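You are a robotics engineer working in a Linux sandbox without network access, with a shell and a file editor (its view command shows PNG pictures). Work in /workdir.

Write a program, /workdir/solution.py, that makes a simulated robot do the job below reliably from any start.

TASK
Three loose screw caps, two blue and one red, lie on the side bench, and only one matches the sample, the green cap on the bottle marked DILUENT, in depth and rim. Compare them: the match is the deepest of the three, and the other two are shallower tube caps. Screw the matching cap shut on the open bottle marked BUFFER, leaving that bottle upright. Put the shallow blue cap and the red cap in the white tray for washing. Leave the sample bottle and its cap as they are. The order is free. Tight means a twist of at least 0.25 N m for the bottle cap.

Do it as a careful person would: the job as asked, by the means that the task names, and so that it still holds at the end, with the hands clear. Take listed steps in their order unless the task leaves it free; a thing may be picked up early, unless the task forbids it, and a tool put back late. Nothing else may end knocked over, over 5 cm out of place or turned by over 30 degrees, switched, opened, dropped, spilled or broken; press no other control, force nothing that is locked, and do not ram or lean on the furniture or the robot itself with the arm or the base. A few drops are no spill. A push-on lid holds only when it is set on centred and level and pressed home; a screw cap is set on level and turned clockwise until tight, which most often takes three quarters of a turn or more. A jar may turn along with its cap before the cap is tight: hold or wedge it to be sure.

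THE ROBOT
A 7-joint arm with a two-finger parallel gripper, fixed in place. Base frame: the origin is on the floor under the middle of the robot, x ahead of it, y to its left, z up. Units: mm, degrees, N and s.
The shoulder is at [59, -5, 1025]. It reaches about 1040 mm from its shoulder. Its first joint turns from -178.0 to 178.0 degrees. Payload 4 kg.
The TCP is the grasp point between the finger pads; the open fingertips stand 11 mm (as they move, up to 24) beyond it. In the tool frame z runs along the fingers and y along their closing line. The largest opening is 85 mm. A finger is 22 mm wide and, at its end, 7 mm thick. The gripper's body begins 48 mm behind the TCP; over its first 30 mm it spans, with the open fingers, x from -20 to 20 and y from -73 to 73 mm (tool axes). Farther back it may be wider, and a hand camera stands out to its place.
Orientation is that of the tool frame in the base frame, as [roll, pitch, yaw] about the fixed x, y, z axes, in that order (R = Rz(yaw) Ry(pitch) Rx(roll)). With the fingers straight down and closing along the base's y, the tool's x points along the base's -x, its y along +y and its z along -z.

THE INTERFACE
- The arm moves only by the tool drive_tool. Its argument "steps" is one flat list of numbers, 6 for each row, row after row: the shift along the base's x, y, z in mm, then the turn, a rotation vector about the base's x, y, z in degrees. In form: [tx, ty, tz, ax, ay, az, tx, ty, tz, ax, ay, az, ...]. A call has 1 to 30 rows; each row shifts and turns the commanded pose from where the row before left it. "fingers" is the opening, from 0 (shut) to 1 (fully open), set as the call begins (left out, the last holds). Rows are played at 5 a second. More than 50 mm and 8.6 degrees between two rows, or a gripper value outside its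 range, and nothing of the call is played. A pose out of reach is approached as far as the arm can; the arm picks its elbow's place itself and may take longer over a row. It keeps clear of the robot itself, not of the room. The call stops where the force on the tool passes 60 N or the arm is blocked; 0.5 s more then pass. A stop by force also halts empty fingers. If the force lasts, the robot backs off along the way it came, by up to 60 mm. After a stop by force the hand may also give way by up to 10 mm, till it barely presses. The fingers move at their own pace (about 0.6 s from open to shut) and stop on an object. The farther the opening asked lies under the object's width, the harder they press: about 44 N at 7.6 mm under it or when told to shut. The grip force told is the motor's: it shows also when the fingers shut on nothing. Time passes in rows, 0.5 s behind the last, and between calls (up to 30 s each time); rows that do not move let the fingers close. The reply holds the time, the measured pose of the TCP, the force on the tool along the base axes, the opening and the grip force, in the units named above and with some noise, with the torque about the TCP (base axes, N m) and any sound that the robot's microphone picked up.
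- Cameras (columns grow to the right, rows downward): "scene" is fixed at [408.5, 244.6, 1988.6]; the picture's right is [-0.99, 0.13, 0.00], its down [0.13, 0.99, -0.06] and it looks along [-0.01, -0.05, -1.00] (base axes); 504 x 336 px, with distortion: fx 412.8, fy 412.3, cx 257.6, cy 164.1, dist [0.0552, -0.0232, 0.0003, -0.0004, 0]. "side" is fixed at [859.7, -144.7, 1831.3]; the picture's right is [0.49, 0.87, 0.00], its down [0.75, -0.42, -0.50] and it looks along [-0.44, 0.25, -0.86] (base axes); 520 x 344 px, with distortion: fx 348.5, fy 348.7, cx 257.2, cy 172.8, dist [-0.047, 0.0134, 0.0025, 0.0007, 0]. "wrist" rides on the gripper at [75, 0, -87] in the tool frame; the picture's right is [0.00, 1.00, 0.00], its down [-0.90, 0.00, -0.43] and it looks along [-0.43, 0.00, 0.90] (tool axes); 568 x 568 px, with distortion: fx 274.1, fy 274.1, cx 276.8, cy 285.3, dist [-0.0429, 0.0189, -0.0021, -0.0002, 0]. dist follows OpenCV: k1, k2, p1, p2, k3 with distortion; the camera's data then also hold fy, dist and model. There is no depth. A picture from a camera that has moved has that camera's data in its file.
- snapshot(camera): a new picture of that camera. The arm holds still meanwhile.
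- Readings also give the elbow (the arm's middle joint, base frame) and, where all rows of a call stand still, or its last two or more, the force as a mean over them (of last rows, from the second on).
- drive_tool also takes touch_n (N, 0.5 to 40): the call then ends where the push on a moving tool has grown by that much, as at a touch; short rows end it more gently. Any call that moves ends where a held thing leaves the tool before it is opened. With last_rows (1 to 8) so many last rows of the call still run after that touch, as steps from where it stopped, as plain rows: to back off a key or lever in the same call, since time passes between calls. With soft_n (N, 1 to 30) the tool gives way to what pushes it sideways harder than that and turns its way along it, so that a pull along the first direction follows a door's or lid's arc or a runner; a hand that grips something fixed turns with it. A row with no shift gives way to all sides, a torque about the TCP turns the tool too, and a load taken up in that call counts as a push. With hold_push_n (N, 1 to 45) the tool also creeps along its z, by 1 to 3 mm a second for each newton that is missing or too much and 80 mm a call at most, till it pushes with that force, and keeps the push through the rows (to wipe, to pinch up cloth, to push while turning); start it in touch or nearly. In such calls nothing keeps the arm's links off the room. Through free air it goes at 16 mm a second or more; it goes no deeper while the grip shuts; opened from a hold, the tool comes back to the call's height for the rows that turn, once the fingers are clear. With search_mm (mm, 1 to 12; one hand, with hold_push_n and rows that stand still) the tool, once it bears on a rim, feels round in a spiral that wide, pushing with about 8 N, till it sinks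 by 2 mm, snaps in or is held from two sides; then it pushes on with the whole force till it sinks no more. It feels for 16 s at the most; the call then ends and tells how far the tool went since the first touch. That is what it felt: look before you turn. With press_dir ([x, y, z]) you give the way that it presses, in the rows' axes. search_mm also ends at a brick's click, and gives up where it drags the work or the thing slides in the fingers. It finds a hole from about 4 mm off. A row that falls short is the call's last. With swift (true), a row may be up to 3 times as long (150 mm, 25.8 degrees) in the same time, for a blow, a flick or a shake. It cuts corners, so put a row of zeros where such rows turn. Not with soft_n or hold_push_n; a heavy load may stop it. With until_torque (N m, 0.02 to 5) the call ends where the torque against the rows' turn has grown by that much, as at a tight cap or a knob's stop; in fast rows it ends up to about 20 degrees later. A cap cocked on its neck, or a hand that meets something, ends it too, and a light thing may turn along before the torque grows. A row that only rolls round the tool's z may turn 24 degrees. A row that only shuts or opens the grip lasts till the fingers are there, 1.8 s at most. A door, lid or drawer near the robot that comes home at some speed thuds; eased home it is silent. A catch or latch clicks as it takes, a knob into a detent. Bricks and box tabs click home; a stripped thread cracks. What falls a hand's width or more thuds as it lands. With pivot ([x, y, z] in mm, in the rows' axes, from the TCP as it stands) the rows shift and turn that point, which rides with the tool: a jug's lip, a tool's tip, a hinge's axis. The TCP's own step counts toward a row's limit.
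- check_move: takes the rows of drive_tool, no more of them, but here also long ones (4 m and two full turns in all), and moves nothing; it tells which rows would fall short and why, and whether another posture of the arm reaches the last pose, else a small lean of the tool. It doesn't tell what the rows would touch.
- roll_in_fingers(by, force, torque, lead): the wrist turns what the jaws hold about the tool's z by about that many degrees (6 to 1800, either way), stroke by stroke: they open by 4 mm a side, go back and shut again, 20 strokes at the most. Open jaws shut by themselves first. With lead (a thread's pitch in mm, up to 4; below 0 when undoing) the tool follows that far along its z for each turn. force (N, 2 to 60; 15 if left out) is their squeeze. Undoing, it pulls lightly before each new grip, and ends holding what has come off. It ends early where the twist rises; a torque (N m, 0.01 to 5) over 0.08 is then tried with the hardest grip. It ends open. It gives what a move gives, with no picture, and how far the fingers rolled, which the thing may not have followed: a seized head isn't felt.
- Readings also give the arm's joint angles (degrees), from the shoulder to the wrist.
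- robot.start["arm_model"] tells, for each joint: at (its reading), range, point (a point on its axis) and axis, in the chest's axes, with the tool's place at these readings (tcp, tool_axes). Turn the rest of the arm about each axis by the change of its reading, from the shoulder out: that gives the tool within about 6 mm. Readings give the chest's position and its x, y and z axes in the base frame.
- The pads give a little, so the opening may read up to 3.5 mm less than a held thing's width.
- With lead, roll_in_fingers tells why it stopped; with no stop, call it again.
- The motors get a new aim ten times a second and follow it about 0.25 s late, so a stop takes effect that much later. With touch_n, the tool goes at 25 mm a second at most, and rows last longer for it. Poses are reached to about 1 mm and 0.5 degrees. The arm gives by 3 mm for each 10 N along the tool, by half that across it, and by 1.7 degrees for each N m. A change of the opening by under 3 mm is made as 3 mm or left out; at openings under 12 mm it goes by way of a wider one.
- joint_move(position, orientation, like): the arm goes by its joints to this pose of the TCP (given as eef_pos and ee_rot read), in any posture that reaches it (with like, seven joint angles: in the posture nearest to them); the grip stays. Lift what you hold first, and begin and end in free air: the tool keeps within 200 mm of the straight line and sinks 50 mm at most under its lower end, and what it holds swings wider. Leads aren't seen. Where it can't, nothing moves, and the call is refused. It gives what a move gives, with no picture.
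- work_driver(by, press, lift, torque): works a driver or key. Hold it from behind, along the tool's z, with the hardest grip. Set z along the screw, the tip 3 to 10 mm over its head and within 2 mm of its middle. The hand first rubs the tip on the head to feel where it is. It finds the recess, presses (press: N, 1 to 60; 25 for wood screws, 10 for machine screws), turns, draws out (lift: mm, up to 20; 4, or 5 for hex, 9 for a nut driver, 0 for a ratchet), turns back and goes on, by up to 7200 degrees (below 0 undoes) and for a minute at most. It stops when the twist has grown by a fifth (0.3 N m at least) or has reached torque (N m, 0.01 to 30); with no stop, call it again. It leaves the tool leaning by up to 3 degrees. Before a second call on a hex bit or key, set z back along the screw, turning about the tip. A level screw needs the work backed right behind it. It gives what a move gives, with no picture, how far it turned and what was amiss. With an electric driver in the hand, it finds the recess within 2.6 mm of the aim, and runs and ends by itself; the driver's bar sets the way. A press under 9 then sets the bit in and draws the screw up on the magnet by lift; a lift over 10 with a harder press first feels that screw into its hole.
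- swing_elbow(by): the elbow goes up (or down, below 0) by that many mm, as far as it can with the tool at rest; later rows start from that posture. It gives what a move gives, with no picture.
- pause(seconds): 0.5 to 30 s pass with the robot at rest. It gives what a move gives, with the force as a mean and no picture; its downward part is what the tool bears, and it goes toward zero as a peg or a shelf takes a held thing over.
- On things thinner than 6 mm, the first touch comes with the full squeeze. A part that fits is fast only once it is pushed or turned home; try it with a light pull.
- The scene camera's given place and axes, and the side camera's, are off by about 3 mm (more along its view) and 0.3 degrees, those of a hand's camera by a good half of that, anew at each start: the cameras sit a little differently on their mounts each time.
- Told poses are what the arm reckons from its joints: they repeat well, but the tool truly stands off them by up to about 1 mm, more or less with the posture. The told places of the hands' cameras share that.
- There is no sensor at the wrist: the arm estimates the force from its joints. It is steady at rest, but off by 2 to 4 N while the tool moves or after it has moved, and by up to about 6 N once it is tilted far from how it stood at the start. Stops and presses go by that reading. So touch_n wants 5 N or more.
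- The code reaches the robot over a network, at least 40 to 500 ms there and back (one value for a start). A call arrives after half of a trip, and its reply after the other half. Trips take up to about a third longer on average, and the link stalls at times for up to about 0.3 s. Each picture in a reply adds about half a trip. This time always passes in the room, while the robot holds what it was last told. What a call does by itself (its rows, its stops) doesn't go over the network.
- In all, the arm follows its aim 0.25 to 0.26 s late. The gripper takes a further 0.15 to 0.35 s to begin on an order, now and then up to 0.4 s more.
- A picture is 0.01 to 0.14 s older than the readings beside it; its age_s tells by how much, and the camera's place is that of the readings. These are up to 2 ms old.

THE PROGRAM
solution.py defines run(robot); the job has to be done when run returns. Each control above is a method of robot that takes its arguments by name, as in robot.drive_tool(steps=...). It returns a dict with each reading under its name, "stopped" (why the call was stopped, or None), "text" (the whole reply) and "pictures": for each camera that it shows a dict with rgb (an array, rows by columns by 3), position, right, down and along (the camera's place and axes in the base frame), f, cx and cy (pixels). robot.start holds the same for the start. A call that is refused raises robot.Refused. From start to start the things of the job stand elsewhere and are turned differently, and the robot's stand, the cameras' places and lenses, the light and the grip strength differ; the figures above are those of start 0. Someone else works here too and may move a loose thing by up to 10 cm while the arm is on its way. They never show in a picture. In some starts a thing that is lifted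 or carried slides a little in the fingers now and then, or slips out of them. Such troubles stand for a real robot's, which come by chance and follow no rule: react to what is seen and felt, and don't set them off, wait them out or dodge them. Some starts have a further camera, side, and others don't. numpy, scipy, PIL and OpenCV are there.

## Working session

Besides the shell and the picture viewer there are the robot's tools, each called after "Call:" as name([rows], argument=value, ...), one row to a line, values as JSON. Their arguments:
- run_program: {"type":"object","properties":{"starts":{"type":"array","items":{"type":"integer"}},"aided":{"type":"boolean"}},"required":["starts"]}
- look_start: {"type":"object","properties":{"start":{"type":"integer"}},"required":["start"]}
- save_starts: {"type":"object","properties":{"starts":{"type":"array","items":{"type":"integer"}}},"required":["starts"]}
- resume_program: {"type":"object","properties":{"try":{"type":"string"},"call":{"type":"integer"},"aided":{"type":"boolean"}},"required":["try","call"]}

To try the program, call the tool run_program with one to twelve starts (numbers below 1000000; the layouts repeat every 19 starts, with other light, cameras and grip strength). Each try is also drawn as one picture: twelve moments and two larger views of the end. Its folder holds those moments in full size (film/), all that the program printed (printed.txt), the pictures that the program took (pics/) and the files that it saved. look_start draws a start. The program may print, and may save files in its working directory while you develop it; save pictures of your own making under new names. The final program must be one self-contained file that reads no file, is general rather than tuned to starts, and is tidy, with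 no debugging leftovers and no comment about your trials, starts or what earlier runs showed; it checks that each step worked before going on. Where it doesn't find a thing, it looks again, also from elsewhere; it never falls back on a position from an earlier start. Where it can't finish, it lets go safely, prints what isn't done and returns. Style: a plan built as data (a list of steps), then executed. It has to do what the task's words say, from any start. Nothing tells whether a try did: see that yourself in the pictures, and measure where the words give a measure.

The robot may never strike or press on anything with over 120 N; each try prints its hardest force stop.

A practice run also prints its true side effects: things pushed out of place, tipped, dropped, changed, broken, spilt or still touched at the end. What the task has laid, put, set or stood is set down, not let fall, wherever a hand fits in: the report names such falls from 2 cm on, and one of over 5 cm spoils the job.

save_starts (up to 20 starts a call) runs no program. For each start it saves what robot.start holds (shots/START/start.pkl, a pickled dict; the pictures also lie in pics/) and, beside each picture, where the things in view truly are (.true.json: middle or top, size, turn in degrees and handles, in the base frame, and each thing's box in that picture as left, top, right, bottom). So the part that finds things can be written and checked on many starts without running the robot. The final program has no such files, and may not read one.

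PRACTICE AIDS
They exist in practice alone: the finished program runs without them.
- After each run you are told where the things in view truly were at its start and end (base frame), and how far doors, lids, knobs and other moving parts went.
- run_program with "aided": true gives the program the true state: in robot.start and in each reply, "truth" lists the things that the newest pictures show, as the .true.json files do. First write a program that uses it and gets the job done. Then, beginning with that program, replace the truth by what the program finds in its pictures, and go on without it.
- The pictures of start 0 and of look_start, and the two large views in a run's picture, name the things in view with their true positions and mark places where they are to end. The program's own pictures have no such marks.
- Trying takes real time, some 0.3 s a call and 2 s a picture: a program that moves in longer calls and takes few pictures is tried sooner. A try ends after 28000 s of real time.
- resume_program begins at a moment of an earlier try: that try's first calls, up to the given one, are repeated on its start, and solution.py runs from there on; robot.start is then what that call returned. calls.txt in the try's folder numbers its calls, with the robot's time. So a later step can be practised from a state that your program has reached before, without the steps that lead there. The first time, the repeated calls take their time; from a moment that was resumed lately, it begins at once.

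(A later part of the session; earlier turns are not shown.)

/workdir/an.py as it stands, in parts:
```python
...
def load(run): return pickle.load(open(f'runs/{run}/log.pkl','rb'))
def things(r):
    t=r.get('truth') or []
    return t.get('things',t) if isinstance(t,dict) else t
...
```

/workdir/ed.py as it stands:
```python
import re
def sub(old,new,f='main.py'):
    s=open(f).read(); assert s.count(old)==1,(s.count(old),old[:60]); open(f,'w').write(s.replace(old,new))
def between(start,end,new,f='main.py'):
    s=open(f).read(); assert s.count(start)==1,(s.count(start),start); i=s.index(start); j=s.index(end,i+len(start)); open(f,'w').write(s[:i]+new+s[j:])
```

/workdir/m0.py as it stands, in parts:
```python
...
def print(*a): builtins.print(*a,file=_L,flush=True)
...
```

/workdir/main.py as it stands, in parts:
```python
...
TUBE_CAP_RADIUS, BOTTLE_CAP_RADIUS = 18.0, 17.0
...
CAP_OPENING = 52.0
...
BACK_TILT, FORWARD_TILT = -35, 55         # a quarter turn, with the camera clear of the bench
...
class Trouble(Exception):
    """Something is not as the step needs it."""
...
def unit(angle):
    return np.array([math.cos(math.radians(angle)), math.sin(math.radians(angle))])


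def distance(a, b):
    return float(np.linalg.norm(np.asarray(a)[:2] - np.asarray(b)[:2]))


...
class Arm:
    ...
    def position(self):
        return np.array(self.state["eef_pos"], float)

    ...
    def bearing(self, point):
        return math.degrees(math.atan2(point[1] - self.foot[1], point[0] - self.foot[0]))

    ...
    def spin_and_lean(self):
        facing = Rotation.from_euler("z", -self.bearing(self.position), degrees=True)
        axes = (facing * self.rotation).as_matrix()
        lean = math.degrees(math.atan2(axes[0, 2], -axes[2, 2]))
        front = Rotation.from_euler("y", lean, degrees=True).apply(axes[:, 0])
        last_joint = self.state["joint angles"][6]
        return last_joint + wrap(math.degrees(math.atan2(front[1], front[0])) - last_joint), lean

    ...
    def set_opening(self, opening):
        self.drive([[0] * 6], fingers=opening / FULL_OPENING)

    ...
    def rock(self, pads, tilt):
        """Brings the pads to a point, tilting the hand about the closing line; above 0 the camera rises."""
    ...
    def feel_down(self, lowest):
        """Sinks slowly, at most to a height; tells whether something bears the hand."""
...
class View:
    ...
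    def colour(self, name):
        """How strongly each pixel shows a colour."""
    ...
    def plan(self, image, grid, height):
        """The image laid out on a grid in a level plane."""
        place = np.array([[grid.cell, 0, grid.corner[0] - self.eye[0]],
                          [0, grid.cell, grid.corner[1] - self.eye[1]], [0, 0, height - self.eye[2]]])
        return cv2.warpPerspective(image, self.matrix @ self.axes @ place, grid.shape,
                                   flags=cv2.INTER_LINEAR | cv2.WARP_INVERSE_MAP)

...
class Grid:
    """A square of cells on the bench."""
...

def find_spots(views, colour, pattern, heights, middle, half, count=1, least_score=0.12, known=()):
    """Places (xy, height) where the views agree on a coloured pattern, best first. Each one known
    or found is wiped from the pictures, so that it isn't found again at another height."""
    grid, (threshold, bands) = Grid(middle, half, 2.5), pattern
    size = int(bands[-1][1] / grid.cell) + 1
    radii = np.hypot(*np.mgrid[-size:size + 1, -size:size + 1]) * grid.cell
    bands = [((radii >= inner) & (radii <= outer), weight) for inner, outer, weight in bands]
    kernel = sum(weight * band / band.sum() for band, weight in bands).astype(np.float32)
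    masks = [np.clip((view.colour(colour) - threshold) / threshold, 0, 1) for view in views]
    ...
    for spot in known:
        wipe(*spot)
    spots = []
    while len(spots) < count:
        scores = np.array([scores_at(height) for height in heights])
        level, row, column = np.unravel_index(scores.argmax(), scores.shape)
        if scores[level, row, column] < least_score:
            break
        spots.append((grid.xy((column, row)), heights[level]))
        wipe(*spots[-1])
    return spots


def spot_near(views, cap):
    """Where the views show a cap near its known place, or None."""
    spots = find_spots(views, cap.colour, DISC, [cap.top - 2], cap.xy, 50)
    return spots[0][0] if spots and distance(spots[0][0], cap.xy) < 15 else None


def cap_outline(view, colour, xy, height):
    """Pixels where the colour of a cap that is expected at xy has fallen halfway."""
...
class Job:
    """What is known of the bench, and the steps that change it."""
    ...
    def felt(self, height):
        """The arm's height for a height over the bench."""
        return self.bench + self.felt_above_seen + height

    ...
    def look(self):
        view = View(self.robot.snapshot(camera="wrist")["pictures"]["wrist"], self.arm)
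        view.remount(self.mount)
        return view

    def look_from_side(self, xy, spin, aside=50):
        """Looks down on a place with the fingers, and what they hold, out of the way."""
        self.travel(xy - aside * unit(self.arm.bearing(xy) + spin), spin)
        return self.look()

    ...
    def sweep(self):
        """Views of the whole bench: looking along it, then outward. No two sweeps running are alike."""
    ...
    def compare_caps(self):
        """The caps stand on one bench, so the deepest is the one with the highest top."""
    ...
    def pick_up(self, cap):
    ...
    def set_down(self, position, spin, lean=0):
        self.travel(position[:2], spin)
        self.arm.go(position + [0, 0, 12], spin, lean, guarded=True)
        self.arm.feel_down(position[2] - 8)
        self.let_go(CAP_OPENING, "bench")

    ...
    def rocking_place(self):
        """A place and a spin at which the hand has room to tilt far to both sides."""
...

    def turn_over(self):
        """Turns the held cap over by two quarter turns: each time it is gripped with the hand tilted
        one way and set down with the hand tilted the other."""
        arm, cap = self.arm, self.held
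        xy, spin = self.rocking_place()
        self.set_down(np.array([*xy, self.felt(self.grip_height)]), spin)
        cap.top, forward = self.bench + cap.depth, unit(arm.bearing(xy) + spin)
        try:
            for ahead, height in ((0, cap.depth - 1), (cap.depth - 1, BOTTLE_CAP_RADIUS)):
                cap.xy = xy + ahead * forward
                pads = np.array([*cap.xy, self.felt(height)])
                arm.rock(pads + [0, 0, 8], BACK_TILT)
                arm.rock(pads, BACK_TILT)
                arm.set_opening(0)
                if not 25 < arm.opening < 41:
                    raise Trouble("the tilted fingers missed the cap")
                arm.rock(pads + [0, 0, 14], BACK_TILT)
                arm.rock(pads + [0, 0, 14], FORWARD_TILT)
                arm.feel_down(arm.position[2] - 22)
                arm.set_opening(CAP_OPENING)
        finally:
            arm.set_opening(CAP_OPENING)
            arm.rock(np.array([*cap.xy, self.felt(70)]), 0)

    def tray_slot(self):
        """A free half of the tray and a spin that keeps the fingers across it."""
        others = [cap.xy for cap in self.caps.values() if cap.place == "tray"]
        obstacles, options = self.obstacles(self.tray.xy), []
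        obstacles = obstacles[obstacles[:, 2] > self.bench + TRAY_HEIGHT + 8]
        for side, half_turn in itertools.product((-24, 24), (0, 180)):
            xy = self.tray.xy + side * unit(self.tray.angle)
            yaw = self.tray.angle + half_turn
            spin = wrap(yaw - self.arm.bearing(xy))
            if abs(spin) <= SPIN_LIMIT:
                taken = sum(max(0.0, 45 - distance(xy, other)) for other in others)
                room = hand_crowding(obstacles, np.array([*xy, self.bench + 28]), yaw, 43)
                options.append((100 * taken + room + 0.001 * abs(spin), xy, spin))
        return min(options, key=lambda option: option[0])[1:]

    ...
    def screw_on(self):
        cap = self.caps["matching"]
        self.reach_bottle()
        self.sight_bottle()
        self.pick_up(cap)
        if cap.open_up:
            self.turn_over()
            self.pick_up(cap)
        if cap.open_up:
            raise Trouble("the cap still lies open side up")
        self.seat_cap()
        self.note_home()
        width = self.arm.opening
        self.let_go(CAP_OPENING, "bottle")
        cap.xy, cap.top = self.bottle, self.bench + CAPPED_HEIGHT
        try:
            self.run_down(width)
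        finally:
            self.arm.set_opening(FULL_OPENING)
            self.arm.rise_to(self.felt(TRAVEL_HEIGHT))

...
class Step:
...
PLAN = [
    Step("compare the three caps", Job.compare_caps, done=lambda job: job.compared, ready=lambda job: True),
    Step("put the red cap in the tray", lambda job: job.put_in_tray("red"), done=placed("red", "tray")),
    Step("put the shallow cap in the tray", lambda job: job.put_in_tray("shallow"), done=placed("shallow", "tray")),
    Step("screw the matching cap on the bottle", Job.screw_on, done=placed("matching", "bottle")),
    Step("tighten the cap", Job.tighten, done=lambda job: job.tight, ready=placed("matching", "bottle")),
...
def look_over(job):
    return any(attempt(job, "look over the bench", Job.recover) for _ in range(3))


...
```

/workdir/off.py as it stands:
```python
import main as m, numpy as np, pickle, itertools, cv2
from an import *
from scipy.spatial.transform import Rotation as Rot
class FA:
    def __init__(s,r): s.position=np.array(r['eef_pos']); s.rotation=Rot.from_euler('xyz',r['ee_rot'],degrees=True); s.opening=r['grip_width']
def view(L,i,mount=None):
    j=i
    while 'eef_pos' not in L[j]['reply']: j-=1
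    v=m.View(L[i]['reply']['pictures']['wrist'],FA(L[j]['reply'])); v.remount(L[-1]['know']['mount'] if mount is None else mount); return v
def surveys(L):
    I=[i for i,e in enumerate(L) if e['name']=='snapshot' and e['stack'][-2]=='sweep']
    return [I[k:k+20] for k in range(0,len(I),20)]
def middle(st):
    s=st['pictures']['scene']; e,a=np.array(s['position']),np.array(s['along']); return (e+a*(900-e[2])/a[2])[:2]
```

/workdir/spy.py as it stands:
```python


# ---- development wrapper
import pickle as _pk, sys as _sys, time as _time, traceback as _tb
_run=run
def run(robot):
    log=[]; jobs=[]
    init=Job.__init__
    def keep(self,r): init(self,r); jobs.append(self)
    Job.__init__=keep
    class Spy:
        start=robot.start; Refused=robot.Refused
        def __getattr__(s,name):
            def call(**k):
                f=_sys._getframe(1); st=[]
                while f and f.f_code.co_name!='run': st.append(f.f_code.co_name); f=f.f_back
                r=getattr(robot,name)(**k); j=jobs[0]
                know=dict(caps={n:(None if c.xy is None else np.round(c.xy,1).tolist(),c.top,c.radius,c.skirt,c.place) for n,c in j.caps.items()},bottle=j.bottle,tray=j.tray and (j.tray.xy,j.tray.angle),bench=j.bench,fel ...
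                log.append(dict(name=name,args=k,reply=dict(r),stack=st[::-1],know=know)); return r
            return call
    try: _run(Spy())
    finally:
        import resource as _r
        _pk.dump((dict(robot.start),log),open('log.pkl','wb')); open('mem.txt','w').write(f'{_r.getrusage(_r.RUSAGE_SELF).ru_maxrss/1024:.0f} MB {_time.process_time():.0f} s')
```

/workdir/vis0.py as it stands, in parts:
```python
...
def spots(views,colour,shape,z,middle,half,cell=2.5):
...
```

Call:
run_program(starts=[57,58,59,60,62,63], aided=true)

```text
start 57: the program ran to its end; ended at 928 s after 617 calls; force stops 0; side effects: buffer/cap on the floor; picture: runs/041_start57/film.png
truly, at the start (base frame, mm): buffer bottle middle [428.0, 267.0, 966.0], turned -29.0 degrees; tall tube cap middle [629.0, 78.0, 906.0], turned -135.0 degrees; reagent reservoir middle [298.0, 442.0, 921.0], turned -30.0 degrees; tall tube cap middle [629.0, 191.0, 906.0], turned -135.0 degrees; diluent bottle middle [729.0, -43.0, 966.0], turned -31.0 degrees; sponge middle [191.0, 545.0, 916.0]; tall tube middle [385.0, 591.0, 959.0], turned -135.0 degrees; tall tube middle [463.0, 513.0, 959.0], turned -135.0 degrees; tall tube stand middle [424.0, 552.0, 925.0], turned -135.0 degrees; bench cleaner bottle middle [269.0, 721.0, 1012.0], turned -65.0 degrees; bottle cap middle [516.0, 219.0, 908.0], turned -135.0 degrees
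truly, at the end (base frame, mm): buffer bottle middle [428.0, 267.0, 966.0], turned -29.0 degrees; tall tube cap middle [319.0, 428.0, 910.0], turned 176.0 degrees; reagent reservoir middle [298.0, 442.0, 921.0], turned -30.0 degrees; tall tube cap middle [273.0, 454.0, 910.0], turned -57.0 degrees; diluent bottle middle [729.0, -43.0, 966.0], turned -31.0 degrees; bottle cap middle [729.0, -43.0, 1028.0], turned -31.0 degrees
truly, parts that move: stirrer plate heat dial turns from 270 (shut) to 0 (open) degrees: 270 at the start, 270 to 270 on the way, 270 at the end; stirrer plate stir dial turns from 0 (shut) to 180 (open) degrees: 0 at the start, 0 to 0 on the way, 0 at the end; bench cleaner bottle trigger turns from 0 (shut) to 20 (open) degrees: -0 at the start, -0 to -0 on the way, -0 at the end; lab balance tare button slides from 0 (shut) to 2 (open) mm: -0 at the start, -0 to -0 on the way, -0 at the end
drop at 55 [ 474.7  241.7 1083.7]
Trying to drop: a blue cap is not in the fingers.
Trying to screw the matching cap on the bottle: a blue cap was not found.
Trying to screw the matching cap on the bottle: a blue cap was not found.
Trying to screw the matching cap on the bottle: a blue cap was not found.
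Trying to screw the matching cap on the bottle: a blue cap was not found.
Trying to screw the matching cap on the bottle: a blue cap was not found.
Trying to screw the matching cap on the bottle: a blue cap was not found.
Trying to screw the matching cap on the bottle: a blue cap was not found.
Trying to screw the matching cap on the bottle: a blue cap was not found.
Not done: screw the matching cap on the bottle; tighten the cap.

start 58: the program ran to its end; ended at 599 s after 346 calls; force stops 0; side effects: none; picture: runs/041_start58/film.png
truly, at the start (base frame, mm): buffer bottle middle [385.0, 332.0, 966.0], turned 111.0 degrees; tall tube cap middle [559.0, 148.0, 906.0], turned -135.0 degrees; reagent reservoir middle [275.0, 507.0, 921.0], turned 62.0 degrees; tall tube cap middle [559.0, 262.0, 906.0], turned -135.0 degrees; diluent bottle middle [665.0, 119.0, 966.0], turned 33.0 degrees; sponge middle [120.0, 615.0, 916.0]; tall tube middle [315.0, 661.0, 959.0], turned -135.0 degrees; tall tube middle [392.0, 583.0, 959.0], turned -135.0 degrees; tall tube stand middle [354.0, 622.0, 925.0], turned -135.0 degrees
truly, at the end (base frame, mm): buffer bottle middle [373.0, 343.0, 966.0], turned 29.0 degrees; tall tube cap middle [263.0, 486.0, 910.0], turned -100.0 degrees; reagent reservoir middle [275.0, 507.0, 921.0], turned 62.0 degrees; tall tube cap middle [286.0, 527.0, 910.0], turned -150.0 degrees; diluent bottle middle [665.0, 119.0, 966.0], turned 33.0 degrees; bottle cap middle [665.0, 119.0, 1028.0], turned 33.0 degrees
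truly, parts that move: stirrer plate heat dial turns from 270 (shut) to 0 (open) degrees: 270 at the start, 270 to 270 on the way, 270 at the end; stirrer plate stir dial turns from 0 (shut) to 180 (open) degrees: 0 at the start, 0 to 0 on the way, 0 at the end; lab balance tare button slides from 0 (shut) to 2 (open) mm: -0 at the start, -0 to -0 on the way, -0 at the end; bench cleaner bottle trigger turns from 0 (shut) to 20 (open) degrees: -0 at the start, -0 to -0 on the way, -0 at the end
drop at 48 [ 423.4  304.2 1083.6]
Trying to drop: a blue cap is not in the fingers.
turn over
The cap took a twist of about 0.32 N m.
Done.

start 59: the program ran to its end; ended at 695 s after 411 calls; force stops 0; side effects: none; picture: runs/041_start59/film.png
truly, at the start (base frame, mm): buffer bottle middle [407.0, 141.0, 966.0], turned -108.0 degrees; tall tube cap middle [594.0, -28.0, 906.0], turned -135.0 degrees; reagent reservoir middle [319.0, 326.0, 921.0], turned 132.0 degrees; tall tube cap middle [594.0, 85.0, 906.0], turned -135.0 degrees; diluent bottle middle [681.0, -59.0, 966.0], turned -101.0 degrees; stirrer plate heat dial middle [550.0, 218.0, 950.0], turned to 270.0 degrees (shut 270.0, open 0.0); tall tube middle [428.0, 407.0, 959.0], turned -135.0 degrees; bottle cap middle [481.0, 113.0, 908.0], turned -135.0 degrees; stirrer plate stir dial middle [614.0, 154.0, 950.0], turned to 0.0 degrees (shut 0.0, open 180.0); tall tube stand middle [389.0, 445.0, 925.0], turned -135.0 degrees; tall tube middle [350.0, 484.0, 959.0], turned -135.0 degrees; stirrer plate middle [682.0, 286.0, 950.0], turned -45.0 degrees; conical flask middle [537.0, 509.0, 972.0], turned -45.0 degrees; sponge middle [156.0, 438.0, 916.0]; bottle cap middle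 [681.0, -59.0, 1028.0], turned -101.0 degrees; bench cleaner bottle middle [233.0, 615.0, 1012.0], turned -65.0 degrees
truly, at the end (base frame, mm): buffer bottle middle [406.0, 137.0, 966.0], turned 168.0 degrees; tall tube cap middle [336.0, 308.0, 910.0], turned -120.0 degrees; reagent reservoir middle [319.0, 326.0, 921.0], turned 132.0 degrees; tall tube cap middle [303.0, 344.0, 910.0], turned -45.0 degrees; diluent bottle middle [681.0, -59.0, 966.0], turned -101.0 degrees; bottle cap middle [681.0, -59.0, 1028.0], turned -101.0 degrees
truly, parts that move: stirrer plate heat dial turns from 270 (shut) to 0 (open) degrees: 270 at the start, 270 to 270 on the way, 270 at the end; stirrer plate stir dial turns from 0 (shut) to 180 (open) degrees: 0 at the start, 0 to 0 on the way, 0 at the end; bench cleaner bottle trigger turns from 0 (shut) to 20 (open) degrees: -0 at the start, -0 to -0 on the way, -0 at the end; lab balance tare button slides from 0 (shut) to 2 (open) mm: -0 at the start, -0 to -0 on the way, -0 at the end
drop at 62 [ 464.9  120.7 1085.3]
Trying to drop: a blue cap is not in the fingers.
turn over
Trying to screw the matching cap on the bottle: a tilt was stopped in row 18: the held thing left the tool; the commanded pose is now the measured one.
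turn over
The cap took a twist of about 0.38 N m.
Done.

start 60: the program ran to its end; ended at 524 s after 325 calls; force stops 0; side effects: none; picture: runs/041_start60/film.png
truly, at the start (base frame, mm): buffer bottle middle [331.0, 236.0, 966.0], turned 114.0 degrees; tall tube cap middle [594.0, 43.0, 906.0], turned -135.0 degrees; reagent reservoir middle [298.0, 445.0, 921.0], turned -41.0 degrees; tall tube cap middle [594.0, 156.0, 906.0], turned -135.0 degrees; diluent bottle middle [533.0, 108.0, 966.0], turned -5.0 degrees; tall tube middle [428.0, 477.0, 959.0], turned -135.0 degrees; bottle cap middle [533.0, 108.0, 1028.0], turned -5.0 degrees; stirrer plate heat dial middle [550.0, 289.0, 950.0], turned to 270.0 degrees (shut 270.0, open 0.0); tall tube middle [350.0, 555.0, 959.0], turned -135.0 degrees; bottle cap middle [481.0, 184.0, 908.0], turned -135.0 degrees; tall tube stand middle [389.0, 516.0, 925.0], turned -135.0 degrees; stirrer plate stir dial middle [614.0, 225.0, 950.0], turned to 0.0 degrees (shut 0.0, open 180.0); sponge middle [155.0, 509.0, 916.0]; conical flask middle [537.0, 580.0, 972.0], turned -45.0 degrees; stirrer plate middle [682.0, 357.0, 950.0], turned -45.0 degrees; bench cleaner bottle middle [233.0, 686.0, 1012.0], turned -65.0 degrees
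truly, at the end (base frame, mm): buffer bottle middle [332.0, 238.0, 966.0], turned 29.0 degrees; tall tube cap middle [276.0, 464.0, 910.0], turned 7.0 degrees; reagent reservoir middle [298.0, 445.0, 921.0], turned -41.0 degrees; tall tube cap middle [315.0, 429.0, 910.0], turned -73.0 degrees; diluent bottle middle [533.0, 108.0, 966.0], turned -5.0 degrees; bottle cap middle [533.0, 108.0, 1028.0], turned -5.0 degrees
truly, parts that move: stirrer plate heat dial turns from 270 (shut) to 0 (open) degrees: 270 at the start, 270 to 270 on the way, 270 at the end; stirrer plate stir dial turns from 0 (shut) to 180 (open) degrees: 0 at the start, 0 to 0 on the way, 0 at the end; bench cleaner bottle trigger turns from 0 (shut) to 20 (open) degrees: -0 at the start, -0 to -0 on the way, -0 at the end; lab balance tare button slides from 0 (shut) to 2 (open) mm: -0 at the start, -0 to -0 on the way, -0 at the end
drop at 55 [ 381.8  219.4 1083.9]
Trying to drop: a blue cap is not in the fingers.
The cap took a twist of about 0.38 N m.
Done.

start 62: the program ran to its end; ended at 1114 s after 654 calls; force stops 0; side effects: none; picture: runs/041_start62/film.png
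truly, at the start (base frame, mm): buffer bottle middle [558.0, 301.0, 966.0], turned 18.0 degrees; tall tube cap middle [700.0, 78.0, 906.0], turned -135.0 degrees; reagent reservoir middle [437.0, 414.0, 921.0], turned -170.0 degrees; tall tube cap middle [700.0, 191.0, 906.0], turned -135.0 degrees; diluent bottle middle [858.0, 86.0, 966.0], turned -104.0 degrees; bottle cap middle [587.0, 219.0, 908.0], turned -135.0 degrees; stirrer plate heat dial middle [656.0, 324.0, 950.0], turned to 270.0 degrees (shut 270.0, open 0.0)
truly, at the end (base frame, mm): buffer bottle middle [558.0, 301.0, 966.0], turned 18.0 degrees; tall tube cap middle [414.0, 408.0, 910.0], turned -132.0 degrees; reagent reservoir middle [437.0, 415.0, 921.0], turned -170.0 degrees; tall tube cap middle [460.0, 417.0, 910.0], turned 163.0 degrees; diluent bottle middle [858.0, 86.0, 966.0], turned -104.0 degrees
truly, parts that move: stirrer plate heat dial turns from 270 (shut) to 0 (open) degrees: 270 at the start, 270 to 270 on the way, 270 at the end; stirrer plate stir dial turns from 0 (shut) to 180 (open) degrees: 0 at the start, 0 to 0 on the way, 0 at the end; bench cleaner bottle trigger turns from 0 (shut) to 20 (open) degrees: -0 at the start, -0 to -0 on the way, -0 at the end; lab balance tare button slides from 0 (shut) to 2 (open) mm: -0 at the start, -0 to -0 on the way, -0 at the end
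drop at 62 [ 578.1  242.  1085.8]
Trying to drop: a blue cap is not in the fingers.
turn over
Trying to screw the matching cap on the bottle: what was held has left the fingers.
Trying to screw the matching cap on the bottle: a blue cap is not where it should be.
Trying to screw the matching cap on the bottle: a blue cap is not where it should be.
Trying to screw the matching cap on the bottle: a blue cap is not where it should be.
Trying to screw the matching cap on the bottle: a blue cap is not where it should be.
Trying to screw the matching cap on the bottle: a blue cap is not where it should be.
Trying to screw the matching cap on the bottle: a blue cap is not where it should be.
Trying to screw the matching cap on the bottle: a blue cap is not where it should be.
Not done: screw the matching cap on the bottle; tighten the cap.

start 63: the program ran to its end; ended at 670 s after 349 calls; force stops 0; side effects: none; picture: runs/041_start63/film.png
truly, at the start (base frame, mm): buffer bottle middle [591.0, 508.0, 966.0], turned -147.0 degrees; tall tube cap middle [665.0, 113.0, 906.0], turned -135.0 degrees; reagent reservoir middle [347.0, 527.0, 921.0], turned -150.0 degrees; tall tube cap middle [665.0, 226.0, 906.0], turned -135.0 degrees; diluent bottle middle [963.0, 246.0, 966.0], turned 16.0 degrees; sponge middle [226.0, 580.0, 916.0]; bottle cap middle [551.0, 255.0, 908.0], turned -135.0 degrees; tall tube middle [498.0, 548.0, 959.0], turned -135.0 degrees
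truly, at the end (base frame, mm): buffer bottle middle [590.0, 510.0, 966.0], turned 124.0 degrees; tall tube cap middle [369.0, 538.0, 910.0], turned -123.0 degrees; reagent reservoir middle [347.0, 527.0, 921.0], turned -150.0 degrees; tall tube cap middle [329.0, 513.0, 910.0], turned -147.0 degrees; diluent bottle middle [963.0, 246.0, 966.0], turned 16.0 degrees
truly, parts that move: stirrer plate heat dial turns from 270 (shut) to 0 (open) degrees: 270 at the start, 270 to 270 on the way, 270 at the end; stirrer plate stir dial turns from 0 (shut) to 180 (open) degrees: 0 at the start, 0 to 0 on the way, 0 at the end; bench cleaner bottle trigger turns from 0 (shut) to 20 (open) degrees: -0 at the start, -0 to -0 on the way, -0 at the end; lab balance tare button slides from 0 (shut) to 2 (open) mm: -0 at the start, -0 to -0 on the way, -0 at the end
drop at 55 [ 454.2  388.8 1083.6]
Trying to drop: a blue cap is not in the fingers.
The cap took a twist of about 0.33 N m.
Done.
```

```bash
cd /workdir && cat > t45.py <<'E'
from an import *
import sys
s,L=load(sys.argv[1]); prev=None
for i,e in enumerate(L):
    k=e['know']; c=k['caps']['matching']
    T=[(np.round(t['centre']).tolist(),t['tilt']) for t in things(e['reply']) if t['name']=='bottle cap' and abs(t['centre'][2]-1028)>1]
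    cur=(c[4],None if c[0] is None else np.round(c[0]).tolist(),None if c[1] is None else round(c[1]),c[2] and round(c[2],1))
    if cur!=prev or e['reply'].get('stopped') and 'left' in e['reply']['stopped']:
        print(i,'>'.join(x for x in e['stack'][-5:] if x not in('drive','go')),cur,T,e['reply'].get('eef_pos'),(e['reply'].get('stopped') or '')[:50])
    prev=cur
E
python3 t45.py 041_start62; python3 t45.py 041_start59; python3 t45.py 041_start57;
```

```text
0 survey>sweep>rise_to>untwist ('unknown', None, None, 18.0) [([587.0, 219.0, 908.0], 0)] [373.1, 53.3, 1165.5] 
43 measure_caps>look_from_side>travel ('bench', [585.0, 220.0], 914, 18.0) [([587.0, 219.0, 908.0], 0)] [698.7, 191.8, 1086.2] 
55 put_in_tray>pick_up>travel ('bench', [586.0, 218.0], 916, np.float64(17.4)) [([587.0, 219.0, 908.0], 0)] [699.4, 191.3, 1085.3] 
110 attempt>_drop>pick_up ('bench', [586.0, 219.0], 916, np.float64(17.4)) [([587.0, 219.0, 908.0], 0)] [585.3, 218.6, 948.8] 
116 _drop>pick_up>rise_to ('hand', [586.0, 219.0], 916, np.float64(17.4)) [([586.0, 218.0, 1068.0], 0)] [585.2, 218.6, 1085.1] 
120 <genexpr>>attempt>recover>set_opening ('unknown', [581.0, 234.0], 916, np.float64(17.4)) [([468.0, 240.0, 908.0], 180)] [581.0, 233.6, 1085.8] 
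163 measure_caps>look_from_side>travel ('bench', [465.0, 240.0], 914, np.float64(17.4)) [([468.0, 240.0, 908.0], 180)] [465.1, 238.3, 1085.9] 
167 sight_bottle>look_from_side>travel ('bench', [467.0, 239.0], 916, np.float64(17.7)) [([468.0, 240.0, 908.0], 180)] [531.3, 342.2, 1085.2] 
174 attempt>screw_on>pick_up ('bench', [466.0, 239.0], 916, np.float64(17.7)) [([468.0, 240.0, 908.0], 180)] [465.8, 238.5, 991.2] 
182 screw_on>pick_up>rise_to ('hand', [466.0, 239.0], 916, np.float64(17.7)) [([467.0, 239.0, 1068.0], 179)] [465.3, 239.3, 1085.4] 
184 _to2>turn_over>set_down ('hand', [466.0, 239.0], 916, np.float64(17.7)) [([658.0, 123.0, 918.0], 97)] [658.2, 124.5, 958.2] stopped in row 4: the held thing left the tool; th
185 <genexpr>>attempt>recover>set_opening ('unknown', [658.0, 124.0], 916, np.float64(17.7)) [([678.0, 124.0, 917.0], 90)] [658.5, 124.1, 958.7] 
229 measure_caps>look_from_side>travel ('bench', [682.0, 122.0], 914, np.float64(17.7)) [([679.0, 124.0, 917.0], 90)] [682.0, 122.1, 1086.1] 
233 sight_bottle>look_from_side>travel ('bench', [678.0, 123.0], 925, np.float64(15.1)) [([679.0, 124.0, 917.0], 90)] [531.2, 342.7, 1086.0] 
281 sight_bottle>look_from_side>travel ('bench', [676.0, 123.0], 925, np.float64(15.1)) [([679.0, 124.0, 917.0], 90)] [533.6, 341.3, 1085.4] 
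336 attempt>screw_on>pick_up ('bench', [678.0, 118.0], 925, np.float64(15.1)) [([679.0, 124.0, 917.0], 90)] [677.9, 118.0, 1001.3] 
380 recover>survey>sweep ('bench', [675.0, 120.0], 925, np.float64(15.1)) [] [388.2, -292.5, 1245.5] 
420 sight_bottle>look_from_side>travel ('bench', [675.0, 123.0], 925, np.float64(15.1)) [([679.0, 124.0, 917.0], 90)] [531.9, 341.9, 1085.7] 
468 sight_bottle>look_from_side>travel ('bench', [675.0, 120.0], 925, np.float64(15.1)) [([679.0, 124.0, 917.0], 90)] [532.1, 342.3, 1085.3] 
517 sight_bottle>look_from_side>travel ('bench', [675.0, 123.0], 925, np.float64(15.1)) [([679.0, 124.0, 917.0], 90)] [532.9, 340.5, 1086.1] 
0 survey>sweep>rise_to ('unknown', None, None, 18.0) [([481.0, 113.0, 908.0], 0)] [399.4, 229.6, 1234.9] 
42 measure_caps>look_from_side>travel ('bench', [483.0, 118.0], 914, 18.0) [([481.0, 113.0, 908.0], 0)] [590.8, 87.3, 1085.0] 
55 put_in_tray>pick_up>travel ('bench', [480.0, 114.0], 917, np.float64(17.4)) [([481.0, 113.0, 908.0], 0)] [593.6, 84.4, 1086.8] 
119 _drop>pick_up>rise_to ('hand', [480.0, 114.0], 917, np.float64(17.4)) [([480.0, 113.0, 1067.0], 1)] [479.7, 113.8, 1085.3] 
123 <genexpr>>attempt>recover>set_opening ('unknown', [473.0, 117.0], 917, np.float64(17.4)) [([473.0, 61.0, 908.0], 180)] [472.7, 117.3, 1084.9] 
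167 measure_caps>look_from_side>travel ('bench', [473.0, 65.0], 916, np.float64(17.4)) [([473.0, 61.0, 908.0], 180)] [472.4, 65.9, 1085.1] 
172 sight_bottle>look_from_side>travel ('bench', [473.0, 62.0], 918, np.float64(17.8)) [([473.0, 61.0, 908.0], 180)] [387.7, 188.4, 1084.4] 
181 attempt>screw_on>pick_up ('bench', [472.0, 62.0], 918, np.float64(17.8)) [([473.0, 61.0, 908.0], 180)] [472.2, 62.4, 949.9] 
187 screw_on>pick_up>rise_to ('hand', [472.0, 62.0], 918, np.float64(17.8)) [([473.0, 63.0, 1067.0], 180)] [472.4, 63.1, 1084.6] 
193 screw_on>_to2>turn_over>rock ('bench', [529.0, 33.0], 918, np.float64(17.8)) [([529.0, 34.0, 908.0], 180)] [527.0, 41.9, 935.5] 
197 screw_on>_to2>turn_over>rock ('bench', [529.0, 33.0], 918, np.float64(17.8)) [([529.0, 48.0, 908.0], 180)] [530.1, 22.5, 940.7] stopped in row 18: the held thing left the tool; t
242 measure_caps>look_from_side>travel ('bench', [528.0, 50.0], 916, np.float64(17.8)) [([528.0, 48.0, 908.0], 180)] [528.8, 50.1, 1085.4] 
246 sight_bottle>look_from_side>travel ('bench', [528.0, 48.0], 918, np.float64(18.0)) [([528.0, 48.0, 908.0], 180)] [385.6, 186.7, 1084.8] 
255 attempt>screw_on>pick_up ('bench', [528.0, 49.0], 918, np.float64(18.0)) [([528.0, 48.0, 908.0], 180)] [526.7, 48.7, 949.2] 
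264 screw_on>pick_up>rise_to ('hand', [528.0, 49.0], 918, np.float64(18.0)) [([527.0, 49.0, 1067.0], 179)] [527.0, 48.7, 1085.0] 
270 screw_on>_to2>turn_over>rock ('bench', [550.0, 0.0], 918, np.float64(18.0)) [([550.0, 1.0, 908.0], 180)] [550.4, 9.0, 935.3] 
278 screw_on>_to2>turn_over>rock ('bench', [550.0, 15.0], 918, np.float64(18.0)) [([547.0, 5.0, 917.0], 90)] [550.6, 23.4, 936.8] 
292 attempt>screw_on>pick_up ('bench', [550.0, 14.0], 918, np.float64(18.0)) [([550.0, 13.0, 908.0], 0)] [549.9, 13.8, 991.8] 
294 attempt>screw_on>pick_up ('bench', [549.0, 15.0], 918, np.float64(18.0)) [([550.0, 13.0, 908.0], 0)] [549.1, 14.4, 949.4] 
300 screw_on>pick_up>rise_to ('hand', [549.0, 15.0], 918, np.float64(18.0)) [([550.0, 15.0, 1068.0], 0)] [549.4, 15.3, 1085.6] 
319 attempt>screw_on>run_down ('bottle', [406.0, 142.0], 1038, np.float64(18.0)) [([404.0, 143.0, 1031.0], 0)] [406.0, 141.7, 1049.4] 
333 attempt>tighten>palm_stroke>set_opening ('bottle', [404.0, 139.0], 1038, np.float64(18.0)) [] [425.6, 94.4, 1085.0] 
368 survey>sweep>rise_to ('bottle', [406.0, 138.0], 1038, np.float64(18.0)) [] [422.1, 91.3, 1236.5] 
0 recover>survey>sweep ('unknown', None, None, 18.0) [([516.0, 219.0, 908.0], 0)] [287.2, 269.4, 1143.6] 
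43 measure_caps>look_from_side>travel>untwist ('bench', [516.0, 220.0], 914, 18.0) [] [569.5, -179.4, 1234.3] 
56 put_in_tray>pick_up>travel ('bench', [515.0, 220.0], 916, np.float64(17.5)) [([516.0, 219.0, 908.0], 0)] [629.1, 192.0, 1085.4] 
117 _drop>pick_up>rise_to ('hand', [515.0, 220.0], 916, np.float64(17.5)) [([516.0, 219.0, 1068.0], 1)] [513.9, 219.1, 1085.4] 
121 <genexpr>>attempt>recover>set_opening ('unknown', [483.0, 238.0], 916, np.float64(17.5)) [] [483.1, 237.5, 1083.7] 
```

```bash
cd /workdir && python3 - <<'E'
from ed import *
between('''    def turn_over(self):''','''    def tray_slot(self):''','''    def tip_over(self, grips):
        """Gives the held cap a quarter turn for each grip (how far ahead, how high): it is gripped
        with the hand tilted one way and set down with the hand tilted the other."""
        arm, cap = self.arm, self.held
        xy, spin = self.rocking_place()
        self.set_down(np.array([*xy, self.felt(self.grip_height)]), spin)
        cap.top, forward = self.bench + cap.depth, unit(arm.bearing(xy) + spin)
        try:
            for ahead, height in grips:
                cap.xy, cap.place = xy + ahead * forward, "unknown"
                pads = np.array([*cap.xy, self.felt(height)])
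                arm.rock(pads + [0, 0, 8], BACK_TILT)
                arm.rock(pads, BACK_TILT)
                arm.set_opening(0)
                if not 25 < arm.opening < 41:
                    raise Trouble("the tilted fingers missed the cap")
                arm.rock(pads + [0, 0, 14], BACK_TILT)
                arm.rock(pads + [0, 0, 14], FORWARD_TILT)
                arm.feel_down(arm.position[2] - 30)
                arm.set_opening(CAP_OPENING)
        finally:
            arm.set_opening(CAP_OPENING)
            arm.rock(np.array([*cap.xy, self.felt(70)]), 0)
        cap.place = "bench"

''')
sub('''            self.turn_over()
''','''            self.tip_over([(0, cap.depth - 1), (cap.depth - 1, BOTTLE_CAP_RADIUS)])
''')
E
cat > inj_edge0.py <<'E'

def _edge(job):
    job.flipped=True
    for name in ('matching','red','shallow'):
        cap=job.caps[name]; job.pick_up(cap); job.tip_over([(0,cap.depth-1)]); cap.xy=cap.xy+cap.depth*unit(job.arm.bearing(cap.xy)+job.arm.spin_and_lean()[0]); cap.top=job.bench+34
    views=job.sweep()
    for cap in job.caps.values():
        for spin in (90,-90): job.look_from_side(cap.xy,spin,0)
PLAN[1:]=[Step('flip',_edge,done=lambda job:hasattr(job,'flipped'))]
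def run(robot):
    job=Job(robot); look_over(job); job.compare_caps(); _edge(job)
E
cat main.py inj_edge0.py spy.py > solution.py
```

```text
(no output)
```

Call:
run_program(starts=[57,60,64,66], aided=true)

```text
start 57: the program ran to its end; ended at 366 s after 196 calls; force stops 0; side effects: none; picture: runs/042_start57/film.png
truly, at the start (base frame, mm): buffer bottle middle [428.0, 267.0, 966.0], turned -29.0 degrees; tall tube cap middle [629.0, 78.0, 906.0], turned -135.0 degrees; reagent reservoir middle [298.0, 442.0, 921.0], turned -30.0 degrees; tall tube cap middle [629.0, 191.0, 906.0], turned -135.0 degrees; diluent bottle middle [729.0, -43.0, 966.0], turned -31.0 degrees; sponge middle [191.0, 545.0, 916.0]; tall tube middle [385.0, 591.0, 959.0], turned -135.0 degrees; tall tube middle [463.0, 513.0, 959.0], turned -135.0 degrees; tall tube stand middle [424.0, 552.0, 925.0], turned -135.0 degrees; bench cleaner bottle middle [269.0, 721.0, 1012.0], turned -65.0 degrees; bottle cap middle [516.0, 219.0, 908.0], turned -135.0 degrees
truly, at the end (base frame, mm): buffer bottle middle [428.0, 267.0, 966.0], turned -29.0 degrees; tall tube cap middle [619.0, 85.0, 918.0], turned -6.0 degrees; reagent reservoir middle [298.0, 442.0, 921.0], turned -30.0 degrees; tall tube cap middle [568.0, 133.0, 918.0], turned -164.0 degrees; diluent bottle middle [729.0, -43.0, 966.0], turned -31.0 degrees; bottle cap middle [540.0, 161.0, 917.0], turned 3.0 degrees; stirrer plate stir dial middle [649.0, 261.0, 950.0], turned to 0.0 degrees (shut 0.0, open 180.0); stirrer plate heat dial middle [586.0, 324.0, 950.0], turned to 270.0 degrees (shut 270.0, open 0.0); bottle cap middle [729.0, -43.0, 1028.0], turned -31.0 degrees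; stirrer plate middle [717.0, 392.0, 950.0], turned -45.0 degrees; tall tube middle [463.0, 513.0, 959.0], turned -135.0 degrees; tall tube stand middle [424.0, 552.0, 925.0], turned -135.0 degrees
truly, parts that move: stirrer plate heat dial turns from 270 (shut) to 0 (open) degrees: 270 at the start, 270 to 270 on the way, 270 at the end; stirrer plate stir dial turns from 0 (shut) to 180 (open) degrees: 0 at the start, 0 to 0 on the way, 0 at the end; bench cleaner bottle trigger turns from 0 (shut) to 20 (open) degrees: -0 at the start, -0 to -0 on the way, -0 at the end; lab balance tare button slides from 0 (shut) to 2 (open) mm: -0 at the start, -0 to -0 on the way, -0 at the end

start 60: the program crashed; ended at 233 s after 124 calls; force stops 0; side effects: tall/cap is still touched; picture: runs/042_start60/film.png
truly, at the start (base frame, mm): buffer bottle middle [331.0, 236.0, 966.0], turned 114.0 degrees; tall tube cap middle [594.0, 43.0, 906.0], turned -135.0 degrees; reagent reservoir middle [298.0, 445.0, 921.0], turned -41.0 degrees; tall tube cap middle [594.0, 156.0, 906.0], turned -135.0 degrees; diluent bottle middle [533.0, 108.0, 966.0], turned -5.0 degrees; tall tube middle [428.0, 477.0, 959.0], turned -135.0 degrees; bottle cap middle [533.0, 108.0, 1028.0], turned -5.0 degrees; stirrer plate heat dial middle [550.0, 289.0, 950.0], turned to 270.0 degrees (shut 270.0, open 0.0); tall tube middle [350.0, 555.0, 959.0], turned -135.0 degrees; bottle cap middle [481.0, 184.0, 908.0], turned -135.0 degrees; tall tube stand middle [389.0, 516.0, 925.0], turned -135.0 degrees; stirrer plate stir dial middle [614.0, 225.0, 950.0], turned to 0.0 degrees (shut 0.0, open 180.0); sponge middle [155.0, 509.0, 916.0]; conical flask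 middle [537.0, 580.0, 972.0], turned -45.0 degrees; stirrer plate middle [682.0, 357.0, 950.0], turned -45.0 degrees; bench cleaner bottle middle [233.0, 686.0, 1012.0], turned -65.0 degrees
truly, at the end (base frame, mm): buffer bottle middle [331.0, 236.0, 966.0], turned 114.0 degrees; tall tube cap middle [594.0, 43.0, 1065.0], turned -135.0 degrees; reagent reservoir middle [298.0, 445.0, 921.0], turned -41.0 degrees; tall tube cap middle [455.0, 301.0, 918.0], turned 37.0 degrees; diluent bottle middle [533.0, 108.0, 966.0], turned -5.0 degrees; bottle cap middle [533.0, 108.0, 1028.0], turned -5.0 degrees; stirrer plate stir dial middle [614.0, 225.0, 950.0], turned to 0.0 degrees (shut 0.0, open 180.0); bottle cap middle [431.0, 177.0, 917.0], turned 158.0 degrees; stirrer plate heat dial middle [550.0, 289.0, 950.0], turned to 270.0 degrees (shut 270.0, open 0.0); stirrer plate middle [682.0, 357.0, 950.0], turned -45.0 degrees
truly, parts that move: stirrer plate heat dial turns from 270 (shut) to 0 (open) degrees: 270 at the start, 270 to 270 on the way, 270 at the end; stirrer plate stir dial turns from 0 (shut) to 180 (open) degrees: 0 at the start, 0 to 0 on the way, 0 at the end; bench cleaner bottle trigger turns from 0 (shut) to 20 (open) degrees: -0 at the start, -0 to -0 on the way, -0 at the end; lab balance tare button slides from 0 (shut) to 2 (open) mm: -0 at the start, -0 to -0 on the way, -0 at the end
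Traceback (most recent call last):
  File "solution.py", line 1269, in run
    try: _run(Spy())
         ~~~~^^^^^^^
  File "solution.py", line 1248, in run
    job=Job(robot); look_over(job); job.compare_caps(); _edge(job)
                                                        ~~~~~^^^^^
  File "solution.py", line 1242, in _edge
    cap=job.caps[name]; job.pick_up(cap); job.tip_over([(0,cap.depth-1)]); cap.xy=cap.xy+cap.depth*unit(job.arm.bearing(cap.xy)+job.arm.spin_and_lean()[0]); cap.top=job.bench+34
                                          ~~~~~~~~~~~~^^^^^^^^^^^^^^^^^^^
  File "solution.py", line 960, in tip_over
    xy, spin = self.rocking_place()
               ~~~~~~~~~~~~~~~~~~^^
  File "solution.py", line 953, in rocking_place
    raise Trouble("there is no room to turn the cap over")
<run_path>.Trouble: there is no room to turn the cap over

start 64: the program ran to its end; ended at 454 s after 193 calls; force stops 0; side effects: none; picture: runs/042_start64/film.png
truly, at the start (base frame, mm): buffer bottle middle [517.0, 431.0, 966.0], turned 125.0 degrees; tall tube cap middle [559.0, 7.0, 906.0], turned -135.0 degrees; reagent reservoir middle [204.0, 277.0, 921.0], turned -60.0 degrees; tall tube cap middle [559.0, 120.0, 906.0], turned -135.0 degrees; diluent bottle middle [862.0, 186.0, 966.0], turned -153.0 degrees; bottle cap middle [445.0, 149.0, 908.0], turned -135.0 degrees; stirrer plate stir dial middle [579.0, 190.0, 950.0], turned to 0.0 degrees (shut 0.0, open 180.0); stirrer plate heat dial middle [515.0, 254.0, 950.0], turned to 270.0 degrees (shut 270.0, open 0.0); stirrer plate middle [647.0, 322.0, 950.0], turned -45.0 degrees; tall tube middle [392.0, 442.0, 959.0], turned -135.0 degrees
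truly, at the end (base frame, mm): buffer bottle middle [517.0, 431.0, 966.0], turned 125.0 degrees; tall tube cap middle [545.0, 4.0, 918.0], turned 16.0 degrees; reagent reservoir middle [204.0, 277.0, 921.0], turned -60.0 degrees; tall tube cap middle [546.0, 74.0, 918.0], turned -157.0 degrees; diluent bottle middle [862.0, 186.0, 966.0], turned -153.0 degrees; bottle cap middle [447.0, 149.0, 917.0], turned -143.0 degrees; stirrer plate heat dial middle [515.0, 254.0, 950.0], turned to 270.0 degrees (shut 270.0, open 0.0); stirrer plate stir dial middle [579.0, 190.0, 950.0], turned to 0.0 degrees (shut 0.0, open 180.0); stirrer plate middle [647.0, 322.0, 950.0], turned -45.0 degrees; tall tube middle [392.0, 442.0, 959.0], turned -135.0 degrees; tall tube stand middle [353.0, 481.0, 925.0], turned -135.0 degrees; bottle cap middle [862.0, 186.0, 1028.0], turned -153.0 degrees; tall tube middle [315.0, 520.0, 959.0], turned -135.0 degrees; conical flask middle [502.0, 545.0, 972.0], turned -45.0 degrees
truly, parts that move: stirrer plate stir dial turns from 0 (shut) to 180 (open) degrees: 0 at the start, 0 to 0 on the way, 0 at the end; stirrer plate heat dial turns from 270 (shut) to 0 (open) degrees: 270 at the start, 270 to 270 on the way, 270 at the end; bench cleaner bottle trigger turns from 0 (shut) to 20 (open) degrees: -0 at the start, -0 to -0 on the way, -0 at the end; lab balance tare button slides from 0 (shut) to 2 (open) mm: -0 at the start, -0 to -0 on the way, -0 at the end

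start 66: the program ran to its end; ended at 338 s after 195 calls; force stops 0; side effects: none; picture: runs/042_start66/film.png
truly, at the start (base frame, mm): buffer bottle middle [442.0, 292.0, 966.0], turned 4.0 degrees; tall tube cap middle [559.0, -64.0, 906.0], turned -135.0 degrees; reagent reservoir middle [283.0, 249.0, 921.0], turned 32.0 degrees; tall tube cap middle [559.0, 50.0, 906.0], turned -135.0 degrees; diluent bottle middle [707.0, 31.0, 966.0], turned -125.0 degrees; tall tube middle [392.0, 371.0, 959.0], turned -135.0 degrees; stirrer plate heat dial middle [515.0, 183.0, 950.0], turned to 270.0 degrees (shut 270.0, open 0.0); tall tube middle [315.0, 449.0, 959.0], turned -135.0 degrees; tall tube stand middle [353.0, 410.0, 925.0], turned -135.0 degrees; bottle cap middle [445.0, 78.0, 908.0], turned -135.0 degrees; stirrer plate stir dial middle [579.0, 119.0, 950.0], turned to 0.0 degrees (shut 0.0, open 180.0); sponge middle [120.0, 403.0, 916.0]; conical flask middle [502.0, 474.0, 972.0], turned -45.0 degrees; bench cleaner bottle middle [198.0, 580.0, 1012.0], turned -65.0 degrees; stirrer plate middle [647.0, 251.0, 950.0], turned -45.0 degrees
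truly, at the end (base frame, mm): buffer bottle middle [442.0, 292.0, 966.0], turned 4.0 degrees; tall tube cap middle [560.0, -64.0, 918.0], turned 8.0 degrees; reagent reservoir middle [283.0, 249.0, 921.0], turned 32.0 degrees; tall tube cap middle [549.0, 6.0, 918.0], turned -165.0 degrees; diluent bottle middle [707.0, 31.0, 966.0], turned -125.0 degrees; bottle cap middle [468.0, 83.0, 917.0], turned -123.0 degrees; stirrer plate stir dial middle [579.0, 119.0, 950.0], turned to 0.0 degrees (shut 0.0, open 180.0); stirrer plate heat dial middle [515.0, 183.0, 950.0], turned to 270.0 degrees (shut 270.0, open 0.0); bottle cap middle [707.0, 31.0, 1028.0], turned -125.0 degrees; stirrer plate middle [647.0, 251.0, 950.0], turned -45.0 degrees; tall tube middle [392.0, 371.0, 959.0], turned -135.0 degrees; tall tube stand middle [353.0, 410.0, 925.0], turned -135.0 degrees; conical flask middle [502.0, 474.0, 972.0], turned -45.0 degrees; tall tube middle [315.0, 449.0, 959.0], turned -135.0 degrees
truly, parts that move: stirrer plate heat dial turns from 270 (shut) to 0 (open) degrees: 270 at the start, 270 to 270 on the way, 270 at the end; stirrer plate stir dial turns from 0 (shut) to 180 (open) degrees: 0 at the start, 0 to 0 on the way, 0 at the end; bench cleaner bottle trigger turns from 0 (shut) to 20 (open) degrees: -0 at the start, -0 to -0 on the way, -0 at the end; lab balance tare button slides from 0 (shut) to 2 (open) mm: -0 at the start, -0 to -0 on the way, -0 at the end
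```

```bash
cd /workdir && cat > t46.py <<'E'
from off import *
import sys
src=open('main.py').read()
a=src.index('def find_spots'); b=src.index('def spot_near')
code=src[a:b].replace("spots.append((grid.xy((column, row)), heights[level]))","spots.append((grid.xy((column, row)), heights[level])); SC.append((round(float(scores[level,row,column]),2),spots[-1][0].round().tolist(),round(float(heights[level]))))")
m.SC=[]; exec(code,m.__dict__)
ims=[]
for run in ('042_start57','042_start64','042_start66'):
    st,L=load(run); S=surveys(L); V=[view(L,i) for i in S[1]]; bench=L[-1]['know']['bench']
    ring=m.find_spots(V,'blue',m.RING,[bench+117],middle(st),600)
    print(run,[(t['centre'],t['tilt']) for t in things(L[-1]['reply']) if 'cap' in t['name'] and t['centre'][2]<950])
    for col,n in(('blue',3),('red',2)):
        m.SC.clear(); m.find_spots(V,col,m.DISC,bench+np.arange(12,140,20),middle(st),600,n,least_score=-1,known=ring if col=='blue' else ()); print(col,m.SC)
    I=[i for i,e in enumerate(L) if e['name']=='snapshot'][-6:]
    for i in I:
        v=view(L,i); t=min((t for t in things(L[i]['reply']) if 'cap' in t['name']),key=lambda t:m.distance(t['centre'],v.position))
        col=max(('blue','red'),key=lambda c:v.plan(v.colour(c),m.Grid(t['centre'],5,1),bench+30).mean())
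        g=m.Grid(t['centre'],36,0.6); top=bench+28
        a=v.plan(v.rgb[...,::-1].copy(),g,top); b=v.plan(np.clip(v.colour(col)*2.5,0,255).astype(np.uint8),g,top)
        ims.append(np.vstack([a,cv2.cvtColor(b,cv2.COLOR_GRAY2BGR)]))
        o=[]
        for h in(12,32):
            m.SC.clear(); m.find_spots([v],col,m.DISC,[bench+h],np.array(t['centre'][:2]),50,least_score=-1); o+=m.SC
        px=m.cap_outline(v,col,np.array(t['centre'][:2]),bench+28)
        print(' ',col,t['centre'],o,len(px))
cv2.imwrite('v/edge.png',np.vstack([np.hstack(ims[k:k+9]) for k in range(0,len(ims),9)]))
E
python3 t46.py
```

```text
042_start57 [([619.0, 85.0, 918.0], 90), ([568.0, 133.0, 918.0], 90), ([540.0, 161.0, 917.0], 90)]
blue [(3.38, [623.0, 88.0], 913), (3.05, [538.0, 166.0], 913), (1.17, [1006.0, -47.0], 953)]
red [(1.85, [566.0, 138.0], 913), (0.0, [-129.0, -462.0], 913)]
  red [568.0, 133.0, 918.0] [(0.24, [568.0, 128.0], 913), (0.19, [566.0, 133.0], 933)] 43
  red [568.0, 133.0, 918.0] [(0.4, [566.0, 136.0], 913), (0.35, [566.0, 130.0], 933)] 53
  blue [619.0, 85.0, 918.0] [(0.21, [619.0, 80.0], 913), (0.16, [619.0, 85.0], 933)] 35
  blue [619.0, 85.0, 918.0] [(0.39, [619.0, 88.0], 913), (0.34, [619.0, 82.0], 933)] 50
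  blue [540.0, 161.0, 917.0] [(0.38, [540.0, 156.0], 913), (0.34, [538.0, 164.0], 933)] 44
  blue [540.0, 161.0, 917.0] [(0.46, [538.0, 164.0], 913), (0.4, [540.0, 161.0], 933)] 60
042_start64 [([545.0, 4.0, 918.0], 90), ([546.0, 74.0, 918.0], 90), ([447.0, 149.0, 917.0], 90)]
blue [(2.96, [445.0, 147.0], 913), (1.69, [543.0, 5.0], 913), (1.31, [938.0, -120.0], 953)]
red [(1.74, [545.0, 75.0], 913), (0.0, [-85.0, -390.0], 913)]
  red [546.0, 74.0, 918.0] [(0.2, [548.0, 69.0], 913), (0.16, [546.0, 74.0], 933)] 39
  red [546.0, 74.0, 918.0] [(0.32, [546.0, 76.0], 913), (0.27, [546.0, 72.0], 933)] 44
  blue [545.0, 4.0, 918.0] [(0.17, [545.0, -4.0], 913), (0.13, [545.0, 4.0], 933)] 38
  blue [545.0, 4.0, 918.0] [(0.34, [542.0, 6.0], 913), (0.3, [545.0, 2.0], 933)] 48
  blue [447.0, 149.0, 917.0] [(0.29, [450.0, 144.0], 913), (0.24, [447.0, 149.0], 933)] 44
  blue [447.0, 149.0, 917.0] [(0.5, [447.0, 152.0], 913), (0.45, [447.0, 144.0], 933)] 55
042_start66 [([560.0, -64.0, 918.0], 90), ([549.0, 6.0, 918.0], 90), ([468.0, 83.0, 917.0], 90)]
blue [(2.21, [468.0, 83.0], 913), (1.9, [565.0, -65.0], 913), (1.63, [938.0, -192.0], 953)]
red [(1.68, [550.0, 8.0], 913), (0.0, [-147.0, -562.0], 913)]
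  red [549.0, 6.0, 918.0] [(0.21, [552.0, -2.0], 913), (0.16, [549.0, 6.0], 933)] 43
  red [549.0, 6.0, 918.0] [(0.38, [549.0, 8.0], 913), (0.32, [549.0, 4.0], 933)] 39
  blue [560.0, -64.0, 918.0] [(0.2, [558.0, -72.0], 913), (0.15, [560.0, -64.0], 933)] 38
  blue [560.0, -64.0, 918.0] [(0.39, [560.0, -62.0], 913), (0.32, [560.0, -66.0], 933)] 45
  blue [468.0, 83.0, 917.0] [(0.3, [470.0, 78.0], 913), (0.25, [468.0, 83.0], 933)] 44
  blue [468.0, 83.0, 917.0] [(0.42, [468.0, 88.0], 913), (0.37, [470.0, 80.0], 933)] 49
```

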